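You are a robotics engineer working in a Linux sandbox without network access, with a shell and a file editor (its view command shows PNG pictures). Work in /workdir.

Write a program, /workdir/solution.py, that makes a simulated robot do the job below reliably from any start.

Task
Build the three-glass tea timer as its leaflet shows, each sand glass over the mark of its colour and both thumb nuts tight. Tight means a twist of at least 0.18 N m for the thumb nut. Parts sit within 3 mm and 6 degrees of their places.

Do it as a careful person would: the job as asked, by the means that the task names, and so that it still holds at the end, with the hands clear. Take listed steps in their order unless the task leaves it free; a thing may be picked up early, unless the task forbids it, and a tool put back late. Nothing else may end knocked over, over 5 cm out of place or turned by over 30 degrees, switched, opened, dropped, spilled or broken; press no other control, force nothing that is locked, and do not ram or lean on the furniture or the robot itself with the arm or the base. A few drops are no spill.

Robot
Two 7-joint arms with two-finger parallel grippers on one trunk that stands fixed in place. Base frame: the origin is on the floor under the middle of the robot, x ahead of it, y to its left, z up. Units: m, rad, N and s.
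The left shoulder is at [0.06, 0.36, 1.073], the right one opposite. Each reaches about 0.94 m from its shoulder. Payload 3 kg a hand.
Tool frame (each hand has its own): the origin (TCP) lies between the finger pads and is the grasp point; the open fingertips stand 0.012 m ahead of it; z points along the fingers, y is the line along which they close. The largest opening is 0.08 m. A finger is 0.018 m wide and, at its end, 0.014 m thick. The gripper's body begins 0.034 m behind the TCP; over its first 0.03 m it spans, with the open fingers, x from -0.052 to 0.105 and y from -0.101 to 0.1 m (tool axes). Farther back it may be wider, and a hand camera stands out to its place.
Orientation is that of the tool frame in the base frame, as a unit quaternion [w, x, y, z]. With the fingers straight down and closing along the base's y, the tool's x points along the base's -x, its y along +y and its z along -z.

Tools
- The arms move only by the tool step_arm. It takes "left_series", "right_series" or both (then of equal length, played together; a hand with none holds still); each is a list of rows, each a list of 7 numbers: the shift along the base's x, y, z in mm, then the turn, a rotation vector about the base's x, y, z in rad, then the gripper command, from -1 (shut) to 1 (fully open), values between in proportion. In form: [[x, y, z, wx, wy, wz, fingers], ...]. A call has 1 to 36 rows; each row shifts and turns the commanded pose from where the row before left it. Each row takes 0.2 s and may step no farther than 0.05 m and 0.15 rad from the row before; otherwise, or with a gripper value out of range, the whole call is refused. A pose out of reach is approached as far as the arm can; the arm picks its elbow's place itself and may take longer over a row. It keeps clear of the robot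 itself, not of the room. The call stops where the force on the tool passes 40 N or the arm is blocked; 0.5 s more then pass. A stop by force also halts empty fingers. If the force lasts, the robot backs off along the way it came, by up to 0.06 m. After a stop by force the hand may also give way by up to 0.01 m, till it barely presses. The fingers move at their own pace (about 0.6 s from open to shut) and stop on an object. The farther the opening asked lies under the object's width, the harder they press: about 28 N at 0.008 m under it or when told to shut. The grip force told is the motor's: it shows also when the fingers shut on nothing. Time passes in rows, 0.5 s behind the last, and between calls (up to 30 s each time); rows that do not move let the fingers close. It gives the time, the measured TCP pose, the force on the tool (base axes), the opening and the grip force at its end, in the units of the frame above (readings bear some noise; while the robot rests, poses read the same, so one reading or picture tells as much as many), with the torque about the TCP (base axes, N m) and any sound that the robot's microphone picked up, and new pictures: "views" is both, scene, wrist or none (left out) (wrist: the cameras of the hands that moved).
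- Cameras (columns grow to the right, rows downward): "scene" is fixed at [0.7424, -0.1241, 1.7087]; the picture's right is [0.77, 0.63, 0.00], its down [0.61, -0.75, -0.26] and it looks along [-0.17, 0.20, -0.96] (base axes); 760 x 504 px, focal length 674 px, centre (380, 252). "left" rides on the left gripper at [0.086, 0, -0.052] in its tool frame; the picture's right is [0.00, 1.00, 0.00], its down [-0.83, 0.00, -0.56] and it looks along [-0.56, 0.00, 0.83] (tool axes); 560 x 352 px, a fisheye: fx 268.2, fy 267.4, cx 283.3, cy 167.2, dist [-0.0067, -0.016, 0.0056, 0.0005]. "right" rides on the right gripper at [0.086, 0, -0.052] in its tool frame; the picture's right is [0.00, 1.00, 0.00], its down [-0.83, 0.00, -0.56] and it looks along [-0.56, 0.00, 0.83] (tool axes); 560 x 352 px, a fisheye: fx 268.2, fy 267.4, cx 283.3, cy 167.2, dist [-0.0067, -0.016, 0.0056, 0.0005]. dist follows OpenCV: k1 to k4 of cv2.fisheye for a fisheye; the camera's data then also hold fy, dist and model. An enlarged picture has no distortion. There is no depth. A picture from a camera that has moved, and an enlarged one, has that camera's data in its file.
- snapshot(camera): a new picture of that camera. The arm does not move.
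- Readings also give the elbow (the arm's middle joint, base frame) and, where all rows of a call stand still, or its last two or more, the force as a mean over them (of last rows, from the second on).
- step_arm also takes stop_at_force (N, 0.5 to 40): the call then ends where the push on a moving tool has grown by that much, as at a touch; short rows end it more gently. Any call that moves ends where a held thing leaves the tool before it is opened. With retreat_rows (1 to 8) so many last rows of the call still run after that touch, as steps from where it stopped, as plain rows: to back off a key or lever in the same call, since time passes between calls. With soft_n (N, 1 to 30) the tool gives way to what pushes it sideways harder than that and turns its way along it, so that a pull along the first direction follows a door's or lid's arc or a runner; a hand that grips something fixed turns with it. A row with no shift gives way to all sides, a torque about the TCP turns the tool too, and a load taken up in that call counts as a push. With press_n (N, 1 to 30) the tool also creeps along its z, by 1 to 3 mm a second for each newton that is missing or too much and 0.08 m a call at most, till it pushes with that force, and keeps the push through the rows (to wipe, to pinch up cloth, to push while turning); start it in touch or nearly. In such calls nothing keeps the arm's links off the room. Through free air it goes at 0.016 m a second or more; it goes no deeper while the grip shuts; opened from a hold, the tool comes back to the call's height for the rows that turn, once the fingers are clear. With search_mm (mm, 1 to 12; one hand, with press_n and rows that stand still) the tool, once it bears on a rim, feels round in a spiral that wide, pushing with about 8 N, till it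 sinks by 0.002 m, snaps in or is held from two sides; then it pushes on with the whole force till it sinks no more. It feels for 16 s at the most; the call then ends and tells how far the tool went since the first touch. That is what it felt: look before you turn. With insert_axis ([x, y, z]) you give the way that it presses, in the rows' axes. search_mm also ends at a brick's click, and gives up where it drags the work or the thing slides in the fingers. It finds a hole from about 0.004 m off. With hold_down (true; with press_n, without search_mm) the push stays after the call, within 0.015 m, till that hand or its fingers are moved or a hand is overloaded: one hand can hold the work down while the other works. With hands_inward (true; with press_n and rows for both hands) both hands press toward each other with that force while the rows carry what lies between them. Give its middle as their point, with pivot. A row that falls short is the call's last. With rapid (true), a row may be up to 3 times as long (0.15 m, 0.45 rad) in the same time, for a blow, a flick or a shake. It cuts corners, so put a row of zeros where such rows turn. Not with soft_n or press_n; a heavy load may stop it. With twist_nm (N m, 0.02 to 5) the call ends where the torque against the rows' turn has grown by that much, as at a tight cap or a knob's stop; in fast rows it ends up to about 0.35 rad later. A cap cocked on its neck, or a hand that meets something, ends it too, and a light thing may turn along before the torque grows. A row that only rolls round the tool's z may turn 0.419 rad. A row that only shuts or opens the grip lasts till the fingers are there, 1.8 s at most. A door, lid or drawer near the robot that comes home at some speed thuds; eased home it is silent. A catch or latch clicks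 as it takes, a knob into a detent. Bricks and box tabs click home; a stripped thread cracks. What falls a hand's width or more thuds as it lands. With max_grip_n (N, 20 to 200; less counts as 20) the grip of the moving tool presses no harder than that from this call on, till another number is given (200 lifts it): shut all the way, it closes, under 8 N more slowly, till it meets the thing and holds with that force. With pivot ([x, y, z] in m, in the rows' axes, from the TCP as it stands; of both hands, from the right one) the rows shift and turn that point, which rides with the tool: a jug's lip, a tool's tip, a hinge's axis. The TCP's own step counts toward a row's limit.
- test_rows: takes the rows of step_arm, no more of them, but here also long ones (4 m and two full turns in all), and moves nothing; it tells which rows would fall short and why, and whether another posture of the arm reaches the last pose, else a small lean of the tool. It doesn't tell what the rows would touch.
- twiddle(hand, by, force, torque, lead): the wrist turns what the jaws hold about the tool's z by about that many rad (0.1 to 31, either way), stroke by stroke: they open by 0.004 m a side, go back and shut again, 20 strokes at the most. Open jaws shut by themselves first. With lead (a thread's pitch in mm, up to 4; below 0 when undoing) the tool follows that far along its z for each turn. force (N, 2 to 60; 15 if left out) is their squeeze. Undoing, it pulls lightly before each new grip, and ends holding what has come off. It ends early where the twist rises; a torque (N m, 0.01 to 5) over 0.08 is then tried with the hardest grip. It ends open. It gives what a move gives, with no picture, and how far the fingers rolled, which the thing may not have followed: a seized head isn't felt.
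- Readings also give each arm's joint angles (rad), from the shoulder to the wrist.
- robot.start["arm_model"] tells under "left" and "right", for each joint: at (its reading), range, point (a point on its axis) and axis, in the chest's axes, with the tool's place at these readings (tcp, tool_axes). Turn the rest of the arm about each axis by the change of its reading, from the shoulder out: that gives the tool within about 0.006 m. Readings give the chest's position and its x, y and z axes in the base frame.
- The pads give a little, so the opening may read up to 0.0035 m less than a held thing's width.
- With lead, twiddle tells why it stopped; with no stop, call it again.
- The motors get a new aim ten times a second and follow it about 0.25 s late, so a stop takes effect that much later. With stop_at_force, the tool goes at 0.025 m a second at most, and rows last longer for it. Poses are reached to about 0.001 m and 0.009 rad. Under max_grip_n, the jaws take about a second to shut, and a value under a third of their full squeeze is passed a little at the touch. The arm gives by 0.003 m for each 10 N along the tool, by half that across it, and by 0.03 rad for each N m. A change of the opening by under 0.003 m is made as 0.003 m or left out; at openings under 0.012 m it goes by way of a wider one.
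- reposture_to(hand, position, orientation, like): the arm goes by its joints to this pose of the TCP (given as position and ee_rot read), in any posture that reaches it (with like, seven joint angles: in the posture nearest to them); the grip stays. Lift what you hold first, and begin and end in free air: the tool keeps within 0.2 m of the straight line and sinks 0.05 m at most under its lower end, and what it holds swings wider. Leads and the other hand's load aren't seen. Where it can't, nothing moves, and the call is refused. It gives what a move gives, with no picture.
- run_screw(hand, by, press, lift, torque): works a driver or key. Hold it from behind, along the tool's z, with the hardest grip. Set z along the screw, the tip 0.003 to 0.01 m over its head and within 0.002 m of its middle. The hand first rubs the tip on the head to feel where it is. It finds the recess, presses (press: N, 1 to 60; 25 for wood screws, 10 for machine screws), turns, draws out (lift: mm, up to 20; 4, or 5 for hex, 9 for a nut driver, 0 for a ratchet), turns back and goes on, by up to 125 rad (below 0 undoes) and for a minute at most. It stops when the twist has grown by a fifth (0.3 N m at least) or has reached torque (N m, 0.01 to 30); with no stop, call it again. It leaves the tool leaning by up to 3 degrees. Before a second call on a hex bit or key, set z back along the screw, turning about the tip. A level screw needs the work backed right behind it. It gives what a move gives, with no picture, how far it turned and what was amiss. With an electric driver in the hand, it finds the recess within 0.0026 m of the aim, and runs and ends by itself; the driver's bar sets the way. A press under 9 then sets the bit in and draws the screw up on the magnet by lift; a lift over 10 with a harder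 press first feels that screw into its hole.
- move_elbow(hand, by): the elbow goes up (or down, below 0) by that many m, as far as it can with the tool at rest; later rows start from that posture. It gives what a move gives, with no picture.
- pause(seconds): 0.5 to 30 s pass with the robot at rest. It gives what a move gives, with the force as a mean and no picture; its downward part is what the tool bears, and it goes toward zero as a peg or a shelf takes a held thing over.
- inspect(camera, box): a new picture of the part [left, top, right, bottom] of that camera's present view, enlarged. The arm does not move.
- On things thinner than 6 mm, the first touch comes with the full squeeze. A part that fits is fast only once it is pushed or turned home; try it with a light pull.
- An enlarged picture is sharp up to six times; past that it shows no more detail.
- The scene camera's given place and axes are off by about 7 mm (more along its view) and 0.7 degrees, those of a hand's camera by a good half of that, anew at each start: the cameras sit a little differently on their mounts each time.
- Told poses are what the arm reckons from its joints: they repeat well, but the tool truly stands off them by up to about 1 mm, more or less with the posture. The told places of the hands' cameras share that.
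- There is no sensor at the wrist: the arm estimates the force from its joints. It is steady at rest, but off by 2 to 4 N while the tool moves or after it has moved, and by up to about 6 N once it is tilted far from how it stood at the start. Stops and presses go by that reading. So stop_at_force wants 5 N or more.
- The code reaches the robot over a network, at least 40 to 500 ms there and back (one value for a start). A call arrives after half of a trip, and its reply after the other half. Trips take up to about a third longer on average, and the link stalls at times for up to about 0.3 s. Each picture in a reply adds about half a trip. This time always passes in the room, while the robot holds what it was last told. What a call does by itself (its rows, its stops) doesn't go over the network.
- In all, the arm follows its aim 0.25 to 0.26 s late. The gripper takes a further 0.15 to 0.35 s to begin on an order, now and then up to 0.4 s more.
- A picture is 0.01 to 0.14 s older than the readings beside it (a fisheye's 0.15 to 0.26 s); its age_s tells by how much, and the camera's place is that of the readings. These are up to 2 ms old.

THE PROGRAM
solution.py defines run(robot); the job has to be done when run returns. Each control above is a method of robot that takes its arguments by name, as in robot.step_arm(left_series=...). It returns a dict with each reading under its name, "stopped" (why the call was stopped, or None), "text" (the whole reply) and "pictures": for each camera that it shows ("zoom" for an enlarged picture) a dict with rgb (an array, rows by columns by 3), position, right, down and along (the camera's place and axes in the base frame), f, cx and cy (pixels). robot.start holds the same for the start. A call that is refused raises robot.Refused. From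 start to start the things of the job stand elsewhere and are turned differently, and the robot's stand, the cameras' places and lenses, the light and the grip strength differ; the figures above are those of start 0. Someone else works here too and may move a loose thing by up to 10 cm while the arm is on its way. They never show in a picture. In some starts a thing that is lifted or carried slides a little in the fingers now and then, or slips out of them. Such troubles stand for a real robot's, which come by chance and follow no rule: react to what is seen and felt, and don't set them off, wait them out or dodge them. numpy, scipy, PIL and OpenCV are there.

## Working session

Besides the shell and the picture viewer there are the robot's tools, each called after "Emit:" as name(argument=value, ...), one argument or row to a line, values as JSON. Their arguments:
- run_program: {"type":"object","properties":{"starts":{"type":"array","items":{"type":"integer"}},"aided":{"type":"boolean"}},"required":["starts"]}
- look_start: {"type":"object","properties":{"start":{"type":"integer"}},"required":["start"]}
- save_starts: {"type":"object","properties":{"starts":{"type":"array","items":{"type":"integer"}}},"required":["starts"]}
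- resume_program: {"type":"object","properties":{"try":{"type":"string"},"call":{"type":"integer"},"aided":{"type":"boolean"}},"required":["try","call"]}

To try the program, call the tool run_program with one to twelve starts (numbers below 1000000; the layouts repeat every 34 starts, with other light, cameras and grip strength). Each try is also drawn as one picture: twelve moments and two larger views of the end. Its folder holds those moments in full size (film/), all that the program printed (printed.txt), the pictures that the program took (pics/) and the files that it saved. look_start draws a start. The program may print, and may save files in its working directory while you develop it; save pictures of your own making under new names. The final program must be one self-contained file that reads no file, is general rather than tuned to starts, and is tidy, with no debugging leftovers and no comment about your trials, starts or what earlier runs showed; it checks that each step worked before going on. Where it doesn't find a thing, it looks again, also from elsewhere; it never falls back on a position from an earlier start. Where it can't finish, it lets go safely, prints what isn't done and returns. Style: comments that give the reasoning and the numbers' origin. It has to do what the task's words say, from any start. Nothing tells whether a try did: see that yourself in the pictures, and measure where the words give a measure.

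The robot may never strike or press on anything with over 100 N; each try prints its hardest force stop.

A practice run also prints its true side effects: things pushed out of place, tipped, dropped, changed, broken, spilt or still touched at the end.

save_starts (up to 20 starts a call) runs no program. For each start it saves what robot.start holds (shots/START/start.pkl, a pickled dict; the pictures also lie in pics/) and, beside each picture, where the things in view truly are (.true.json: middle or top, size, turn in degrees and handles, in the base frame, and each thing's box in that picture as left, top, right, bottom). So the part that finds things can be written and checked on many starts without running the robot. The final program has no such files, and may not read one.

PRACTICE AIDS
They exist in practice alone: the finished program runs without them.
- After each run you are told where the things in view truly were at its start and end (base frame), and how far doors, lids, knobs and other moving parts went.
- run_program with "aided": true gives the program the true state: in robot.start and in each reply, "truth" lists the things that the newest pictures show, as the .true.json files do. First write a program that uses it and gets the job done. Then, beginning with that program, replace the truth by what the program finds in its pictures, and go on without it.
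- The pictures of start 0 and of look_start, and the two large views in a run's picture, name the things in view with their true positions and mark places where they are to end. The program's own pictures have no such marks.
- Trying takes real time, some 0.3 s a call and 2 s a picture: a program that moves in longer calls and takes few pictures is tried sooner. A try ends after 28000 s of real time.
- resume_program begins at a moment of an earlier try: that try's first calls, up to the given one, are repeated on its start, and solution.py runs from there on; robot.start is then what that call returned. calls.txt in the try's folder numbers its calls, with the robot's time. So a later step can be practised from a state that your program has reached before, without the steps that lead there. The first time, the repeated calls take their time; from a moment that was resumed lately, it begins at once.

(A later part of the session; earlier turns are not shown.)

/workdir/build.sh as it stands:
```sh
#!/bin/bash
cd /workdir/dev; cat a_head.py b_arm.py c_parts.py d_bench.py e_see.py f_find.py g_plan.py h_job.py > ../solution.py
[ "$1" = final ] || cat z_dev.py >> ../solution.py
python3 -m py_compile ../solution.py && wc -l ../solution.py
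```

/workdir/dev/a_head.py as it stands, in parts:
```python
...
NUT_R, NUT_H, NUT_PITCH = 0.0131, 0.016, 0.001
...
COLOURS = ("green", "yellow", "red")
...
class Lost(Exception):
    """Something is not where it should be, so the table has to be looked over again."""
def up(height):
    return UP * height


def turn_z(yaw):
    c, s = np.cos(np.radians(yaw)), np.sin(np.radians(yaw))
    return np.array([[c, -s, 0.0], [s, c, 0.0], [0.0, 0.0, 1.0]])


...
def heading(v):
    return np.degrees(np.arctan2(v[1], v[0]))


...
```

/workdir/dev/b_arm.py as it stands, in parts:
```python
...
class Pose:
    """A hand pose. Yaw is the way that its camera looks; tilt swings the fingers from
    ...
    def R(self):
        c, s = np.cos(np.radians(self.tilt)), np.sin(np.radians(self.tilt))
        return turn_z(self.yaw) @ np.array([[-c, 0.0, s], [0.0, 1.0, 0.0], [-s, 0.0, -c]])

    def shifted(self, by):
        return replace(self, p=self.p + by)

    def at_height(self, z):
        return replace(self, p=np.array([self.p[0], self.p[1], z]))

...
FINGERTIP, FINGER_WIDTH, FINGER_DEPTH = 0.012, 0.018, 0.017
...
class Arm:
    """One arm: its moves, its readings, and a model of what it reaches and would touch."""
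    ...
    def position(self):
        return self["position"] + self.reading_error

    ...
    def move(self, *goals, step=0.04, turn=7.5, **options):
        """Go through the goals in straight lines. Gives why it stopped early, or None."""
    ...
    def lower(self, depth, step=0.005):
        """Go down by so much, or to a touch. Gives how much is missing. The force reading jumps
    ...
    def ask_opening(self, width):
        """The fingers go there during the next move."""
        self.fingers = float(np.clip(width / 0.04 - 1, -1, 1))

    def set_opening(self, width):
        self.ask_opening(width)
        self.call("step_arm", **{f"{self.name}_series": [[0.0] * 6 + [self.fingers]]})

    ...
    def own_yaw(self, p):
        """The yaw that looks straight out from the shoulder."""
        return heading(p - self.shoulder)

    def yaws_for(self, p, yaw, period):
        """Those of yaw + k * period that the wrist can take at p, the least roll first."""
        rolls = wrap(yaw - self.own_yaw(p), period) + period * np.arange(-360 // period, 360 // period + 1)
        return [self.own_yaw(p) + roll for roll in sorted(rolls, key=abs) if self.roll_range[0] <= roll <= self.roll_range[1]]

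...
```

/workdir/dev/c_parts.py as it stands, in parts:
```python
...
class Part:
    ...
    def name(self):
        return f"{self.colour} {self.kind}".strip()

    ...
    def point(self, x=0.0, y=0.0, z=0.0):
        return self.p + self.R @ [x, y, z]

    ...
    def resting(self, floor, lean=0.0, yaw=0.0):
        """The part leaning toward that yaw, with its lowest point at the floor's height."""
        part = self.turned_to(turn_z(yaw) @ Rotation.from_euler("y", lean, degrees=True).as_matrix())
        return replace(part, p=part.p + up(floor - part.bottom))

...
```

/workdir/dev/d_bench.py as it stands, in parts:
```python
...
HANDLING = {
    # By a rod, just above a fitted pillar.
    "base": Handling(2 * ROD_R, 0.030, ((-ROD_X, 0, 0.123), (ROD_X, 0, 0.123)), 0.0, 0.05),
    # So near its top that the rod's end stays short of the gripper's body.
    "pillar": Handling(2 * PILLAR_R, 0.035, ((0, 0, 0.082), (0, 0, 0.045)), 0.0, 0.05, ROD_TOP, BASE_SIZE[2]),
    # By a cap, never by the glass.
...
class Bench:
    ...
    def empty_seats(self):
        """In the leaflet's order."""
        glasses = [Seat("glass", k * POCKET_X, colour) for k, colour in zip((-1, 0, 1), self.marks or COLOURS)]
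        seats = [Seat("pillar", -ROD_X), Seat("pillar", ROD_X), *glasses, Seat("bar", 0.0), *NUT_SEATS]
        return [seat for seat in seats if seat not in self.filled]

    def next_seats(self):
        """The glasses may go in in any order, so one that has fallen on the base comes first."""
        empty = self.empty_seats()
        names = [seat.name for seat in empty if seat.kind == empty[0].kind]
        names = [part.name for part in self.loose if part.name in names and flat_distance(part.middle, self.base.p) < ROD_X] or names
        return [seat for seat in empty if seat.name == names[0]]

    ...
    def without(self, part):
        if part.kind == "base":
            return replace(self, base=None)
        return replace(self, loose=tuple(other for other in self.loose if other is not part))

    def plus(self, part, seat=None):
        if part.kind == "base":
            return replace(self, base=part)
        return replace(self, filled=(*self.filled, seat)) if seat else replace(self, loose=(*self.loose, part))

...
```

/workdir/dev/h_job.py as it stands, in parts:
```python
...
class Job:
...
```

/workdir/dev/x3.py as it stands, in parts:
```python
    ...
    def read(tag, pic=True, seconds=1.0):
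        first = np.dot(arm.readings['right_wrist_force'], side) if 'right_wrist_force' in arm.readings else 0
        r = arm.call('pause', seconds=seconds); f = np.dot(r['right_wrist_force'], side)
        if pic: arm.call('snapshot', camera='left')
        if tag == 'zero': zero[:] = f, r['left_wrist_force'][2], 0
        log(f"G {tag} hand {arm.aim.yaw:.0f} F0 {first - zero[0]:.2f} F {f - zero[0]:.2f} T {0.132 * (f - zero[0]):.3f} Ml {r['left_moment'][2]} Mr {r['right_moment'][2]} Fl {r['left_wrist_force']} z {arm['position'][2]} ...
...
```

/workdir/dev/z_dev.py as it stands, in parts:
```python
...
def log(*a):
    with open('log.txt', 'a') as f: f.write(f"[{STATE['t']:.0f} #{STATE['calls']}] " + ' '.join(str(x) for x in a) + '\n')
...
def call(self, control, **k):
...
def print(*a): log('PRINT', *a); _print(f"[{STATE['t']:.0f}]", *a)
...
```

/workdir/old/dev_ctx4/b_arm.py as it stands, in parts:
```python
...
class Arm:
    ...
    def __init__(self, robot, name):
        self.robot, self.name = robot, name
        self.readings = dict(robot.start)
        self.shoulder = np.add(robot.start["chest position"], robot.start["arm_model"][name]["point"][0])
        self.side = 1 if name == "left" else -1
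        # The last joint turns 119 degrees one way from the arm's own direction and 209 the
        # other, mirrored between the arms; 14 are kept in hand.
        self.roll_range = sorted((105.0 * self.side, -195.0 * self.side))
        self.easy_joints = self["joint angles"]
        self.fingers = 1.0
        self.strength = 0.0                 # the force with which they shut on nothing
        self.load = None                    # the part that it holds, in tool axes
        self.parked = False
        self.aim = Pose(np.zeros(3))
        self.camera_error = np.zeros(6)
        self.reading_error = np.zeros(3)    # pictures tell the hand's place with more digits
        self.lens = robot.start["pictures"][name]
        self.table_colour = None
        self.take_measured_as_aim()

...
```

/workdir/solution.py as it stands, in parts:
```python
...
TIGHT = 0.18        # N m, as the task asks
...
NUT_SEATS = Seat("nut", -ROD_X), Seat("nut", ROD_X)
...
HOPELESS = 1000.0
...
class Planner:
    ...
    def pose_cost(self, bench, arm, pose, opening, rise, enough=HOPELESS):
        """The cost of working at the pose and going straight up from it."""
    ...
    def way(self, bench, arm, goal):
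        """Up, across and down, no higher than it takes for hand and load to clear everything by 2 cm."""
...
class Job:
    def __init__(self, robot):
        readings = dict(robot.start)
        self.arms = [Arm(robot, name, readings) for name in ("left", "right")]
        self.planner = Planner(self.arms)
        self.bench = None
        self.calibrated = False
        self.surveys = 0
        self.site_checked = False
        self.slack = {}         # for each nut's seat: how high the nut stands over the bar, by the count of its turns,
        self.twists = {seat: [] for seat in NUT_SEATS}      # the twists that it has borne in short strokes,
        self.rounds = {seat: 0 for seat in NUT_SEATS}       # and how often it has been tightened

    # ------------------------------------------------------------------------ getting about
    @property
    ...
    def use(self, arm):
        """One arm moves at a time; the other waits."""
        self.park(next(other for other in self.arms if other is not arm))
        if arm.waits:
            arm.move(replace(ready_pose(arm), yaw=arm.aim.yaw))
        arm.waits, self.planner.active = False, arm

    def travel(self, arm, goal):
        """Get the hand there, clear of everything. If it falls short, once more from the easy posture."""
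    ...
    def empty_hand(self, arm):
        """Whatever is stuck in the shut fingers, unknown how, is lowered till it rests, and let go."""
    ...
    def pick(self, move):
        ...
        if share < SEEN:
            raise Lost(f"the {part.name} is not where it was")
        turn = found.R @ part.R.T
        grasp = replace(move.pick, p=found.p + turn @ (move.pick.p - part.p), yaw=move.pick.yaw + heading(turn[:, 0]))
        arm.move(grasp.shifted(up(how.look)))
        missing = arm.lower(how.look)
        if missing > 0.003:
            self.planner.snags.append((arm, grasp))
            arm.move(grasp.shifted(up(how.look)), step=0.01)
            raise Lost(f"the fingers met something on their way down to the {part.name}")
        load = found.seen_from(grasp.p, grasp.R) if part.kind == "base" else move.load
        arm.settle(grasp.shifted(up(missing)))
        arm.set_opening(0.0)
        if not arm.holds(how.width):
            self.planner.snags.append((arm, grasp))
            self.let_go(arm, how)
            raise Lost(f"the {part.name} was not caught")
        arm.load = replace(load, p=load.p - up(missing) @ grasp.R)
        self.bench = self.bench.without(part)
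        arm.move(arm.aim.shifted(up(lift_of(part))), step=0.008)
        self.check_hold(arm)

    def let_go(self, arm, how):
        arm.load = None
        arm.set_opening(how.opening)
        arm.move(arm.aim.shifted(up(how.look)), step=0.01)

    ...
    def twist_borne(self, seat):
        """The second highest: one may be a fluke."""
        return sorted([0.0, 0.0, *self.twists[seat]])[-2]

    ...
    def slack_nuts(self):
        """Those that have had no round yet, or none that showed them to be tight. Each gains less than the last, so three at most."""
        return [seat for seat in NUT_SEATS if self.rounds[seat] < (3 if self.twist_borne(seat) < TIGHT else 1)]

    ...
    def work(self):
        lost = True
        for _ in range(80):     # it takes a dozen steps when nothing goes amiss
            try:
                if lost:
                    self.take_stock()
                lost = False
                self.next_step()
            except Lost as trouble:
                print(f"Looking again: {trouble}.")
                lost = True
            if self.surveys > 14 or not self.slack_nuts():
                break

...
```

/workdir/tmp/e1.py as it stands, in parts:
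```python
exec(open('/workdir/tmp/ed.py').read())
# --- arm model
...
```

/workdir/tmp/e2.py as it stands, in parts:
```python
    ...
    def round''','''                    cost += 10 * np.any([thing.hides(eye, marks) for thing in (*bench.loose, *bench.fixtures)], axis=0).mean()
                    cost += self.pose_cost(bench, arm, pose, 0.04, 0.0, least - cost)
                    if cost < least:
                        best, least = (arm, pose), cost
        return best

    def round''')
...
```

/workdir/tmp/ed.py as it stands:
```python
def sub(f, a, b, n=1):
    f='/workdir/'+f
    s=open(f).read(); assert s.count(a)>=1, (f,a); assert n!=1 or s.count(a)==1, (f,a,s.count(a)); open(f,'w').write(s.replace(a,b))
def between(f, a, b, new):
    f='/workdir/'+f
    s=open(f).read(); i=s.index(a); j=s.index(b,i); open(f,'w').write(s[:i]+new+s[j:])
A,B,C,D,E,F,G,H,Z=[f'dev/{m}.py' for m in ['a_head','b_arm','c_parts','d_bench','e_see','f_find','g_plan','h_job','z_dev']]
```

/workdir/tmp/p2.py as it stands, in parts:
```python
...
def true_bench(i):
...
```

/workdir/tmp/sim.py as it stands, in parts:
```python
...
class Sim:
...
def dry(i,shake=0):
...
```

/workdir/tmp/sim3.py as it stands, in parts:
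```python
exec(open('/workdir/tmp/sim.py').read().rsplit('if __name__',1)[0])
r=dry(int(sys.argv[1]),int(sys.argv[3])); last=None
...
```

```bash
cd /workdir; python3 - <<'EOF'
exec(open('/workdir/tmp/ed.py').read())
sub(H,'''            arm.move(grasp.shifted(up(how.look)), step=0.01)
            raise Lost(f"the fingers met something on their way down to the {part.name}")
''','''            arm.move(grasp.shifted(up(how.look)), step=0.01)
            if part.kind == "nut" and found.bottom > self.bench.table + 0.002:
                self.fish_out(found, self.bench.without(part))
            raise Lost(f"the fingers met something on their way down to the {part.name}")
''')
sub(H,'''    def let_go(self, arm, how):
''','''    def fish_out(self, nut, rest):
        """A nut fits into a pocket of the rack, where the fingers cannot follow. It is taken by what
        stands out, by its faces if it lies on its rim, and set down on the open table."""
        how, middle = HANDLING["nut"], nut.point(0, 0, NUT_H / 2)
        yaws = heading(nut.R[:, 2]) + np.arange(-450, 451, 180) if nut.lean > 30 else np.arange(-180, 181, 30)
        places = self.planner.places(rest, nut, 8)

        def easiest(arm, poses):
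            costs = [self.planner.pose_cost(rest, arm, pose, how.opening, how.look) for pose in poses]
            return min(zip(costs, poses), key=lambda way: way[0], default=(HOPELESS, None))

        ways = [(arm, *easiest(arm, [Pose(middle + up(0.02), yaw) for yaw in yaws]),
                 *easiest(arm, [Pose(place.p + up(0.02), arm.own_yaw(place.p) + turn) for place in places for turn in (0, -60, 60)]))
                for arm in self.arms]
        arm, pick_cost, over, place_cost, place = min(ways, key=lambda way: way[1] + way[3])
        if pick_cost + place_cost >= HOPELESS:
            return
        self.use(arm)
        arm.ask_opening(how.opening)
        self.travel(arm, over.shifted(up(0.04)))
        if arm.lower(0.064 - FINGERTIP):        # till the fingertips are 4 mm under its middle, or on the rack
            arm.move(arm.aim.at_height(arm.position[2] + 0.001))
        arm.set_opening(0.0)
        arm.move(arm.aim.shifted(up(how.look)), step=0.005)
        if arm["width"] > NUT_H / 2:
            self.bench = rest
            self.travel(arm, place.shifted(up(how.look)))
            self.empty_hand(arm)

    def let_go(self, arm, how):
''')
EOF
./build.sh final
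for d in runs/037_start*; do echo $d $(stat -c %y $d/calls.txt | cut -c12-19) $(ls -t $d/pics | head -1 | xargs -I{} stat -c %y $d/pics/{} | cut -c12-19) $(tail -1 $d/calls.txt); done
grep -n "^FINGERTIP\|^HOPELESS" solution.py; grep -n -A12 "def own_yaw\|def wrist_fits\|def set_opening\|def ask_opening" dev/b_arm.py; grep -n -A10 "def without" dev/d_bench.py; grep -n -A4 "def heading" dev/a_head.py; grep -n -A4 "def point\|def lean\|def bottom\|def lies" dev/c_parts.py; sed -n 30,80p tmp/sim.py | cut -c1-220
```

```text
2247 ../solution.py
runs/037_start2041 00:00:00 00:00:00 755 1153.5 s step_arm
runs/037_start2043 00:00:00 00:00:00 943 1550.5 s step_arm
runs/037_start2044 00:00:00 00:00:00 614 935.8 s step_arm
runs/037_start2049 00:00:00 00:00:00 692 1168.8 s step_arm
runs/037_start2051 00:00:00 00:00:00 963 1717.3 s step_arm
runs/037_start2054 00:00:00 00:00:00 650 1007.0 s step_arm
runs/037_start2057 00:00:00 00:00:00 820 1244.3 s step_arm
runs/037_start2059 00:00:00 00:00:00 661 1280.3 s step_arm
runs/037_start2061 00:00:00 00:00:00 1044 1576.8 s step_arm
runs/037_start2064 00:00:00 00:00:00 1146 1952.3 s step_arm
runs/037_start2067 00:00:00 00:00:00 847 1602.0 s step_arm
runs/037_start2071 00:00:00 00:00:00 794 1213.9 s step_arm
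126:FINGERTIP, FINGER_WIDTH, FINGER_DEPTH = 0.012, 0.018, 0.017
1299:HOPELESS = 1000.0
230:    def ask_opening(self, width):
231-        """The fingers go there during the next move."""
232-        self.fingers = float(np.clip(width / 0.04 - 1, -1, 1))
233-
234:    def set_opening(self, width):
235-        self.ask_opening(width)
236-        self.call("step_arm", **{f"{self.name}_series": [[0.0] * 6 + [self.fingers]]})
237-
238-    # ------------------------------------------------------------------------ the model
239:    def own_yaw(self, p):
240-        """The yaw that looks straight out from the shoulder."""
241-        return heading(p - self.shoulder)
242-
243-    def yaws_for(self, p, yaw, period):
244-        """Those of yaw + k * period that the wrist can take at p, the least roll first."""
245-        rolls = wrap(yaw - self.own_yaw(p), period) + period * np.arange(-360 // period, 360 // period + 1)
246-        return [self.own_yaw(p) + roll for roll in sorted(rolls, key=abs) if self.roll_range[0] <= roll <= self.roll_range[1]]
247-
248-    def joints(self, pose):
249-        """Elbow and wrist for a pose, with the elbow up in the arm's upright plane."""
250-        axis = pose.R[:, 2]
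251-        flange = pose.p - WRIST_BACK * axis - self.shoulder
--
272:    def wrist_fits(self, pose):
273-        """A tilt must not bring the hand in line with the forearm, where the wrist would whirl
274-        round, nor take the last joint to its end."""
275-        if abs(pose.tilt) < 4:
276-            return True
277-        elbow, wrist = self.joints(pose)
278-        axis, left = pose.R[:, 2], unit(np.cross(UP, wrist - self.shoulder))
279-        bend = axis @ np.cross(left, unit(wrist - elbow)) + 0.4 * abs(axis @ left)
280-        across, ahead, _ = (pose.p - wrist) @ pose.R[:, [1, 0, 2]] * [-1, -1, 1]
281-        roll = pose.yaw - self.own_yaw(pose.p)
282-        roll += wrap(heading([ahead, across]) - roll)
283-        return bend > 0.4 and self.roll_range[0] - 5 < roll < self.roll_range[1] + 5
284-
96:    def without(self, part):
97-        if part.kind == "base":
98-            return replace(self, base=None)
99-        return replace(self, loose=tuple(other for other in self.loose if other is not part))
100-
101-    def plus(self, part, seat=None):
102-        if part.kind == "base":
103-            return replace(self, base=part)
104-        return replace(self, filled=(*self.filled, seat)) if seat else replace(self, loose=(*self.loose, part))
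105-
106-    @functools.cached_property
67:def heading(v):
68-    return np.degrees(np.arctan2(v[1], v[0]))
69-
70-
71-def wrap(angle, period=360.0):
124:    def lean(self):
125-        return np.degrees(np.arccos(np.clip(self.R[2, 2], -1, 1)))
126-
127-    @property
128:    def lies(self):
129-        """Whether it leans too much, either way up, for the fingers to right it as they shut."""
130-        return 15 < self.lean < 165
131-
132-    @property
--
136:    def point(self, x=0.0, y=0.0, z=0.0):
137-        return self.p + self.R @ [x, y, z]
138-
139-    def seen_from(self, p, R):
140-        """The part in the axes of a frame."""
--
160:    def bottom(self):
161-        return self.corners()[:, 2].min()
162-
163-    def settled(self, floor):
164-        """The part once it has tipped onto its nearest face or side."""
            P,A,t,T=s.fk(h,s.q[h]); p,R=s.aim[h]
            r.update({h+'_position':p.copy(),h+'_ee_rot':np.roll(Rotation.from_matrix(R).as_quat(),1),h+'_width':s.w[h],h+'_grip_force':25,h+'_wrist_force':np.zeros(3),h+'_joint angles':s.q[h].tolist(),h+'_elbow':P[3]})
        return r
    def step_arm(s,left_series=None,right_series=None,**k):
        h,rows=('left',left_series) if left_series else ('right',right_series)
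        for row in rows:
            for _ in range(2):
                p,R=s.aim[h]; s.aim[h]=p+np.array(row[:3])/2000,Rotation.from_rotvec(np.array(row[3:6])/2).as_matrix()@R
                s.q[h]=s.ik(h,s.q[h],*s.aim[h],n=2)
            s.w[h]=0.04*(row[6]+1); s.t+=0.2; s.note(h)
        s.t+=0.8; return s.reply()
    def pause(s,seconds): return s.reply()
    def move_elbow(s,**k): return s.reply()
    def reposture_to(s,hand,position,orientation,like):
        s.aim[hand]=np.array(position),Rotation.from_quat(np.roll(orientation,-1)).as_matrix(); q0=s.q[hand]; q1=s.ik(hand,np.array(like),*s.aim[hand],n=20); tag=s.tag; s.tag='reposture'
        for a in np.linspace(0,1,12): s.q[hand]=q0+a*(q1-q0); s.note(hand)
        s.t+=3; s.tag=tag; s.rep+=1; return s.reply()
def look(*a): return None
def fit(views,parts,*a,**k): return list(parts),(0.0 if sys._getframe(1).f_code.co_name=='start_nut' else 1.0)
def marks_seen(*a): return tuple(random.sample(COLOURS,3))
Arm.holds=lambda s,w: True
Job.see_seated=lambda s,arm,seat,height=None:(up(s.slack.get(seat,0)),1.0)
Job.press=lambda *a:None
_st=Job.stroke
def _stroke(s,plan,seat,yaw,angle,press=0): _st(s,plan,seat,yaw,angle,press); return 0.25
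Job.stroke=_stroke
def tagged(name):
    f=getattr(Job,name)
    def g(s,*a,**k):
        r=s.arms[0].robot; old=r.tag; r.tag=old+'/'+name+(':'+a[0].part.kind if isinstance(a and a[0],Move) else '')
        try: return f(s,*a,**k)
        finally: r.tag=old
    setattr(Job,name,g)
for n in ('pick','fit_in','put_down','tighten','read_marks','regroup','slide_timer','screw_home','start_nut','travel','park'): tagged(n)
def dry(i,shake=0):
    r=Sim(i); job=Job(r); random.seed(i); rng=np.random.default_rng(i+100*shake)
    for a in job.arms: a.strength=25
    job.bench=true_bench(i)
    if shake: job.arms[shake%2].strength=15
    for arm in job.arms:
        job.use(arm)
        for x,tilt,y in STATIONS: arm.fly(Pose(np.array((x,y[arm.name],SURVEY_Z)),0,tilt))
    base=job.bench.base
    for arm in job.arms[::-1]:
        job.use(arm); r.tag='calib'; outward=(base.p-arm.shoulder)*[1,1,0]; spot=base.p-unit(outward)*max(np.linalg.norm(outward)-0.73,0)
        arm.fly(Pose(spot+up(0.35),arm.own_yaw(spot)))
        for height,swing in ((0.29,80),(0.2,0),(0.2,-80),(0.2,-160)): arm.move(arm.within_reach(Pose(spot+up(height),arm.own_yaw(spot)+arm.side*swing)))
        r.tag=''
    try:
        while job.slack_nuts(): job.next_step()
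    except Lost as e: print('   lost',e)
```

```bash
cd /workdir; python3 - <<'EOF'
exec(open('/workdir/tmp/ed.py').read())
between(H,'''        how, middle = HANDLING["nut"], nut.point(0, 0, NUT_H / 2)
''','''        arm, pick_cost, over, place_cost, place = min(ways''','''        how, middle = HANDLING["nut"], nut.point(0, 0, NUT_H / 2)
        grip_yaw = heading(nut.R[:, 2]) + 90 * (45 < nut.lean < 135)

        def easiest(arm, spots, yaw, period):
            poses = [Pose(spot + up(0.02), each) for spot in spots for each in arm.yaws_for(spot, yaw, period)]
            costs = [self.planner.pose_cost(rest, arm, pose, how.opening, how.look) for pose in poses]
            return min(zip(costs, poses), key=lambda way: way[0], default=(HOPELESS, None))

        free = [place.p for place in self.planner.places(rest, nut, 8)]
        ways = [(arm, *easiest(arm, [middle], grip_yaw, 180 if nut.lies else 30), *easiest(arm, free, 0, 45)) for arm in self.arms]
''')
EOF
sed -n '/def fish_out/,/def let_go/p' dev/h_job.py; ./build.sh final
cat > tmp/fish.py <<'EOF'
src=open('/workdir/tmp/sim.py').read()
exec(src.split('def dry(')[0])
def one(i,lean):
    r=Sim(i); job=Job(r); job.bench=b=true_bench(i)
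    for a in job.arms: a.strength=25
    g=[p for p in b.loose if p.kind=='glass'][i%3]
    if i==11: g=[p for p in b.loose if p.colour=='green'][0]; b=b.plus(replace(b.base,p=np.array([0.597,0.06,0.73]),R=turn_z(-92)))
    nut=[p for p in b.loose if p.kind=='nut'][0]
    while any(s.kind!='nut' for s in b.empty_seats()):
        b=replace(b,marks=COLOURS); s=b.next_seats()[0]; p=[p for p in b.loose if p.name==s.name][0]; b=b.without(p).plus(p,s)
    sunk=replace(nut,p=g.p.copy()).resting(0.735,lean,37.0*i)
    job.bench=b.without(nut).plus(sunk)
    job.use(job.arms[0]); log=[]
    for a in job.arms:
        def lower(depth,step=0.005,a=a,f=a.lower):
            m=f(depth,step); log.append(f'{a.name[0]} low {a.position.round(3)} yaw {a.aim.yaw:.0f}'); return m
        a.lower=lower
    def so(self,w):
        self.ask_opening(w); self.call('step_arm',**{f'{self.name}_series':[[0.0]*6+[self.fingers]]})
    old=Arm.__getitem__
    Arm.__getitem__=lambda s,k: 0.016 if k=='width' else old(s,k)
    t=time.time()
    try: job.fish_out(sunk,job.bench.without(sunk))
    except Lost as e: log.append(str(e))
    Arm.__getitem__=old
    print(i,lean,'mid',sunk.point(0,0,NUT_H/2).round(3),'axis',round(heading(sunk.R[:,2])),log,f'{time.time()-t:.1f}s')
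for i in (11,1,2,3,7,20): 
    for lean in (90,0): one(i,lean)
EOF
OMP_NUM_THREADS=1 timeout 100 python3 tmp/fish.py 2>&1 | tail -20
```

```text
    def fish_out(self, nut, rest):
        """A nut fits into a pocket of the rack, where the fingers cannot follow. It is taken by what
        stands out, by its faces if it lies on its rim, and set down on the open table."""
        how, middle = HANDLING["nut"], nut.point(0, 0, NUT_H / 2)
        grip_yaw = heading(nut.R[:, 2]) + 90 * (45 < nut.lean < 135)

        def easiest(arm, spots, yaw, period):
            poses = [Pose(spot + up(0.02), each) for spot in spots for each in arm.yaws_for(spot, yaw, period)]
            costs = [self.planner.pose_cost(rest, arm, pose, how.opening, how.look) for pose in poses]
            return min(zip(costs, poses), key=lambda way: way[0], default=(HOPELESS, None))

        free = [place.p for place in self.planner.places(rest, nut, 8)]
        ways = [(arm, *easiest(arm, [middle], grip_yaw, 180 if nut.lies else 30), *easiest(arm, free, 0, 45)) for arm in self.arms]
        arm, pick_cost, over, place_cost, place = min(ways, key=lambda way: way[1] + way[3])
        if pick_cost + place_cost >= HOPELESS:
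            return
        self.use(arm)
        arm.ask_opening(how.opening)
        self.travel(arm, over.shifted(up(0.04)))
        if arm.lower(0.064 - FINGERTIP):        # till the fingertips are 4 mm under its middle, or on the rack
            arm.move(arm.aim.at_height(arm.position[2] + 0.001))
        arm.set_opening(0.0)
        arm.move(arm.aim.shifted(up(how.look)), step=0.005)
        if arm["width"] > NUT_H / 2:
            self.bench = rest
            self.travel(arm, place.shifted(up(how.look)))
            self.empty_hand(arm)

    def let_go(self, arm, how):
2246 ../solution.py
11 90 mid [ 0.458 -0.061  0.748] axis 47 ['l low [ 0.458 -0.061  0.756] yaw -43', 'l low [0.368 0.024 0.75 ] yaw -45'] 0.6s
11 0 mid [ 0.458 -0.061  0.743] axis 0 ['l low [ 0.458 -0.061  0.751] yaw -60', 'l low [0.368 0.024 0.75 ] yaw -45'] 0.4s
1 90 mid [ 0.367 -0.012  0.748] axis 37 ['l low [ 0.367 -0.012  0.756] yaw -53', 'l low [0.596 0.024 0.75 ] yaw -45'] 0.3s
1 0 mid [ 0.367 -0.012  0.743] axis 0 ['r low [ 0.367 -0.012  0.751] yaw 60', 'r low [0.572 0.156 0.75 ] yaw 45'] 0.3s
2 90 mid [ 0.382 -0.081  0.748] axis 74 ['l low [ 0.381 -0.081  0.755] yaw -16', 'l low [0.523 0.132 0.75 ] yaw -45'] 0.2s
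2 0 mid [ 0.382 -0.081  0.743] axis 0 ['r low [ 0.382 -0.081  0.751] yaw 30', 'r low [0.452 0.156 0.75 ] yaw 45'] 0.3s
3 90 mid [ 0.466 -0.075  0.748] axis 111 ['r low [ 0.466 -0.075  0.756] yaw 21', 'r low [ 0.572 -0.084  0.75 ] yaw 45'] 0.3s
3 0 mid [ 0.466 -0.075  0.743] axis 0 ['l low [ 0.465 -0.074  0.751] yaw -60', 'l low [ 0.572 -0.084  0.75 ] yaw -45'] 0.3s
7 90 mid [0.38  0.02  0.748] axis -101 ['l low [0.38  0.02  0.756] yaw -11', 'l low [0.428 0.3   0.75 ] yaw 45'] 0.3s
7 0 mid [0.38  0.02  0.743] axis 0 ['l low [0.38  0.02  0.751] yaw -60', 'l low [0.428 0.3   0.75 ] yaw 45'] 0.3s
20 90 mid [ 0.413 -0.081  0.748] axis 20 ['l low [ 0.413 -0.081  0.756] yaw -70', 'l low [0.524 0.048 0.75 ] yaw -45'] 0.3s
20 0 mid [ 0.413 -0.081  0.743] axis 0 ['r low [ 0.413 -0.081  0.751] yaw 30', 'r low [0.428 0.072 0.75 ] yaw 90'] 0.3s
```

```bash
cd /workdir; grep -n -A12 "def __init__\|def call\|def __getitem__" dev/b_arm.py | sed -n 1,60p; grep -n "'t'\]\|\"t\"\]" dev/z_dev.py | head -3; python3 -c "
import pickle; s=pickle.load(open('shots/2/start.pkl','rb')); print(s['t'], list(s)[:6])"
```

```text
80:    def __init__(self, robot, name, readings):
81-        self.robot, self.name = robot, name
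82-        self.readings = readings            # shared: each reply tells of both arms
83-        self.shoulder = np.add(robot.start["chest position"], robot.start["arm_model"][name]["point"][0])
84-        self.side = 1 if name == "left" else -1
85-        # The last joint turns 119 degrees one way from the arm's own direction and 209 the
86-        # other, mirrored between the arms; 14 are kept in hand.
87-        self.roll_range = sorted((105.0 * self.side, -195.0 * self.side))
88-        self.easy_joints = self["joint angles"]
89-        self.fingers = 1.0
90-        self.strength = 0.0                 # the force with which they shut on nothing
91-        self.load = None                    # the part that it holds, in tool axes
92-        self.waits = False                  # where it is, while the other one works
--
101:    def __getitem__(self, reading):
102-        return self.readings[f"{self.name}_{reading}"]
103-
104-    @property
105-    def position(self):
106-        return self["position"] + self.reading_error
107-
108-    @property
109-    def orientation(self):
110-        return Rotation.from_quat(np.roll(self["ee_rot"], -1)).as_matrix()
111-
112-    @property
113-    def held(self):
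--
132:    def call(self, control, **arguments):
133-        try:
134-            reply = getattr(self.robot, control)(**arguments)
135-        except self.robot.Refused as refusal:
136-            raise Lost(f"the robot refused to {control} ({refusal})") from refusal
137-        self.readings.update(reply)
138-        return reply
139-
140-    def take_measured_as_aim(self):
141-        R = self.orientation
142-        yaw = heading([R[1, 1], -R[0, 1]])
143-        self.aim = Pose(self.position, self.aim.yaw + wrap(yaw - self.aim.yaw),
144-                        np.degrees(np.arctan2(-R[2, 0], -R[2, 2])))
8:    with open('log.txt', 'a') as f: f.write(f"[{STATE['t']:.0f} #{STATE['calls']}] " + ' '.join(str(x) for x in a) + '\n')
13:    STATE['t'] = r.get('t', STATE['t']); STATE['calls'] += 1
16:    if STATE['t'] > CAP: raise TimeoutError('dev cap')
0.0 ['stopped', 'text', 't', 'left_position', 'left_ee_rot', 'left_wrist_force']
```

```bash
cd /workdir; python3 - <<'EOF'
exec(open('/workdir/tmp/ed.py').read())
sub(H,'''        readings = dict(robot.start)
        self.arms = [Arm(robot, name, readings) for name in ("left", "right")]''','''        self.readings = dict(robot.start)
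        self.arms = [Arm(robot, name, self.readings) for name in ("left", "right")]''')
sub(H,'''        self.rounds = {seat: 0 for seat in NUT_SEATS}       # and how often it has been tightened
''','''        self.rounds = {seat: 0 for seat in NUT_SEATS}       # and how often it has been tightened
        self.most_rounds = 3    # each gains less than the last
''')
sub(H,'''        """Those that have had no round yet, or none that showed them to be tight. Each gains less than the last, so three at most."""
        return [seat for seat in NUT_SEATS if self.rounds[seat] < (3 if self.twist_borne(seat) < TIGHT else 1)]''',
'''        """Those that have had no round yet, or none that showed them to be tight."""
        return [seat for seat in NUT_SEATS if self.rounds[seat] < (self.most_rounds if self.twist_borne(seat) < TIGHT else 1)]''')
sub(H,'''                lost = True
            if self.surveys > 14''','''                lost = True
            if self.readings["t"] > 1800:       # half an hour is gone: no more repeats
                self.most_rounds = 1
            if self.surveys > 14''')
EOF
./build.sh final; cp solution.py old/solution_038.py; diff old/solution_037.py solution.py | head -90; OMP_NUM_THREADS=1 timeout 100 python3 tmp/sim.py 11 | tail -3
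```

```text
2249 ../solution.py
1686,1687c1686,1687
<         readings = dict(robot.start)
<         self.arms = [Arm(robot, name, readings) for name in ("left", "right")]
---
>         self.readings = dict(robot.start)
>         self.arms = [Arm(robot, name, self.readings) for name in ("left", "right")]
1695a1696
>         self.most_rounds = 3    # each gains less than the last
1892a1894,1895
>             if part.kind == "nut" and found.bottom > self.bench.table + 0.002:
>                 self.fish_out(found, self.bench.without(part))
1905a1909,1936
>     def fish_out(self, nut, rest):
>         """A nut fits into a pocket of the rack, where the fingers cannot follow. It is taken by what
>         stands out, by its faces if it lies on its rim, and set down on the open table."""
>         how, middle = HANDLING["nut"], nut.point(0, 0, NUT_H / 2)
>         grip_yaw = heading(nut.R[:, 2]) + 90 * (45 < nut.lean < 135)
> 
>         def easiest(arm, spots, yaw, period):
>             poses = [Pose(spot + up(0.02), each) for spot in spots for each in arm.yaws_for(spot, yaw, period)]
>             costs = [self.planner.pose_cost(rest, arm, pose, how.opening, how.look) for pose in poses]
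>             return min(zip(costs, poses), key=lambda way: way[0], default=(HOPELESS, None))
> 
>         free = [place.p for place in self.planner.places(rest, nut, 8)]
>         ways = [(arm, *easiest(arm, [middle], grip_yaw, 180 if nut.lies else 30), *easiest(arm, free, 0, 45)) for arm in self.arms]
>         arm, pick_cost, over, place_cost, place = min(ways, key=lambda way: way[1] + way[3])
>         if pick_cost + place_cost >= HOPELESS:
>             return
>         self.use(arm)
>         arm.ask_opening(how.opening)
>         self.travel(arm, over.shifted(up(0.04)))
>         if arm.lower(0.064 - FINGERTIP):        # till the fingertips are 4 mm under its middle, or on the rack
>             arm.move(arm.aim.at_height(arm.position[2] + 0.001))
>         arm.set_opening(0.0)
>         arm.move(arm.aim.shifted(up(how.look)), step=0.005)
>         if arm["width"] > NUT_H / 2:
>             self.bench = rest
>             self.travel(arm, place.shifted(up(how.look)))
>             self.empty_hand(arm)
> 
2148,2149c2179,2180
<         """Those that have had no round yet, or none that showed them to be tight. Each gains less than the last, so three at most."""
<         return [seat for seat in NUT_SEATS if self.rounds[seat] < (3 if self.twist_borne(seat) < TIGHT else 1)]
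---
>         """Those that have had no round yet, or none that showed them to be tight."""
>         return [seat for seat in NUT_SEATS if self.rounds[seat] < (self.most_rounds if self.twist_borne(seat) < TIGHT else 1)]
2190a2222,2223
>             if self.readings["t"] > 1800:       # half an hour is gone: no more repeats
>                 self.most_rounds = 1
11 t 744 rep 14 | l 0.432 /pick:nut/travel/regroup [0.15 0.43 1.38] q3 2.19 w 0.38 | r 0.385 /pick:nut/park [-0.14 -0.39  1.33] q3 -0.1 w 0.38
```

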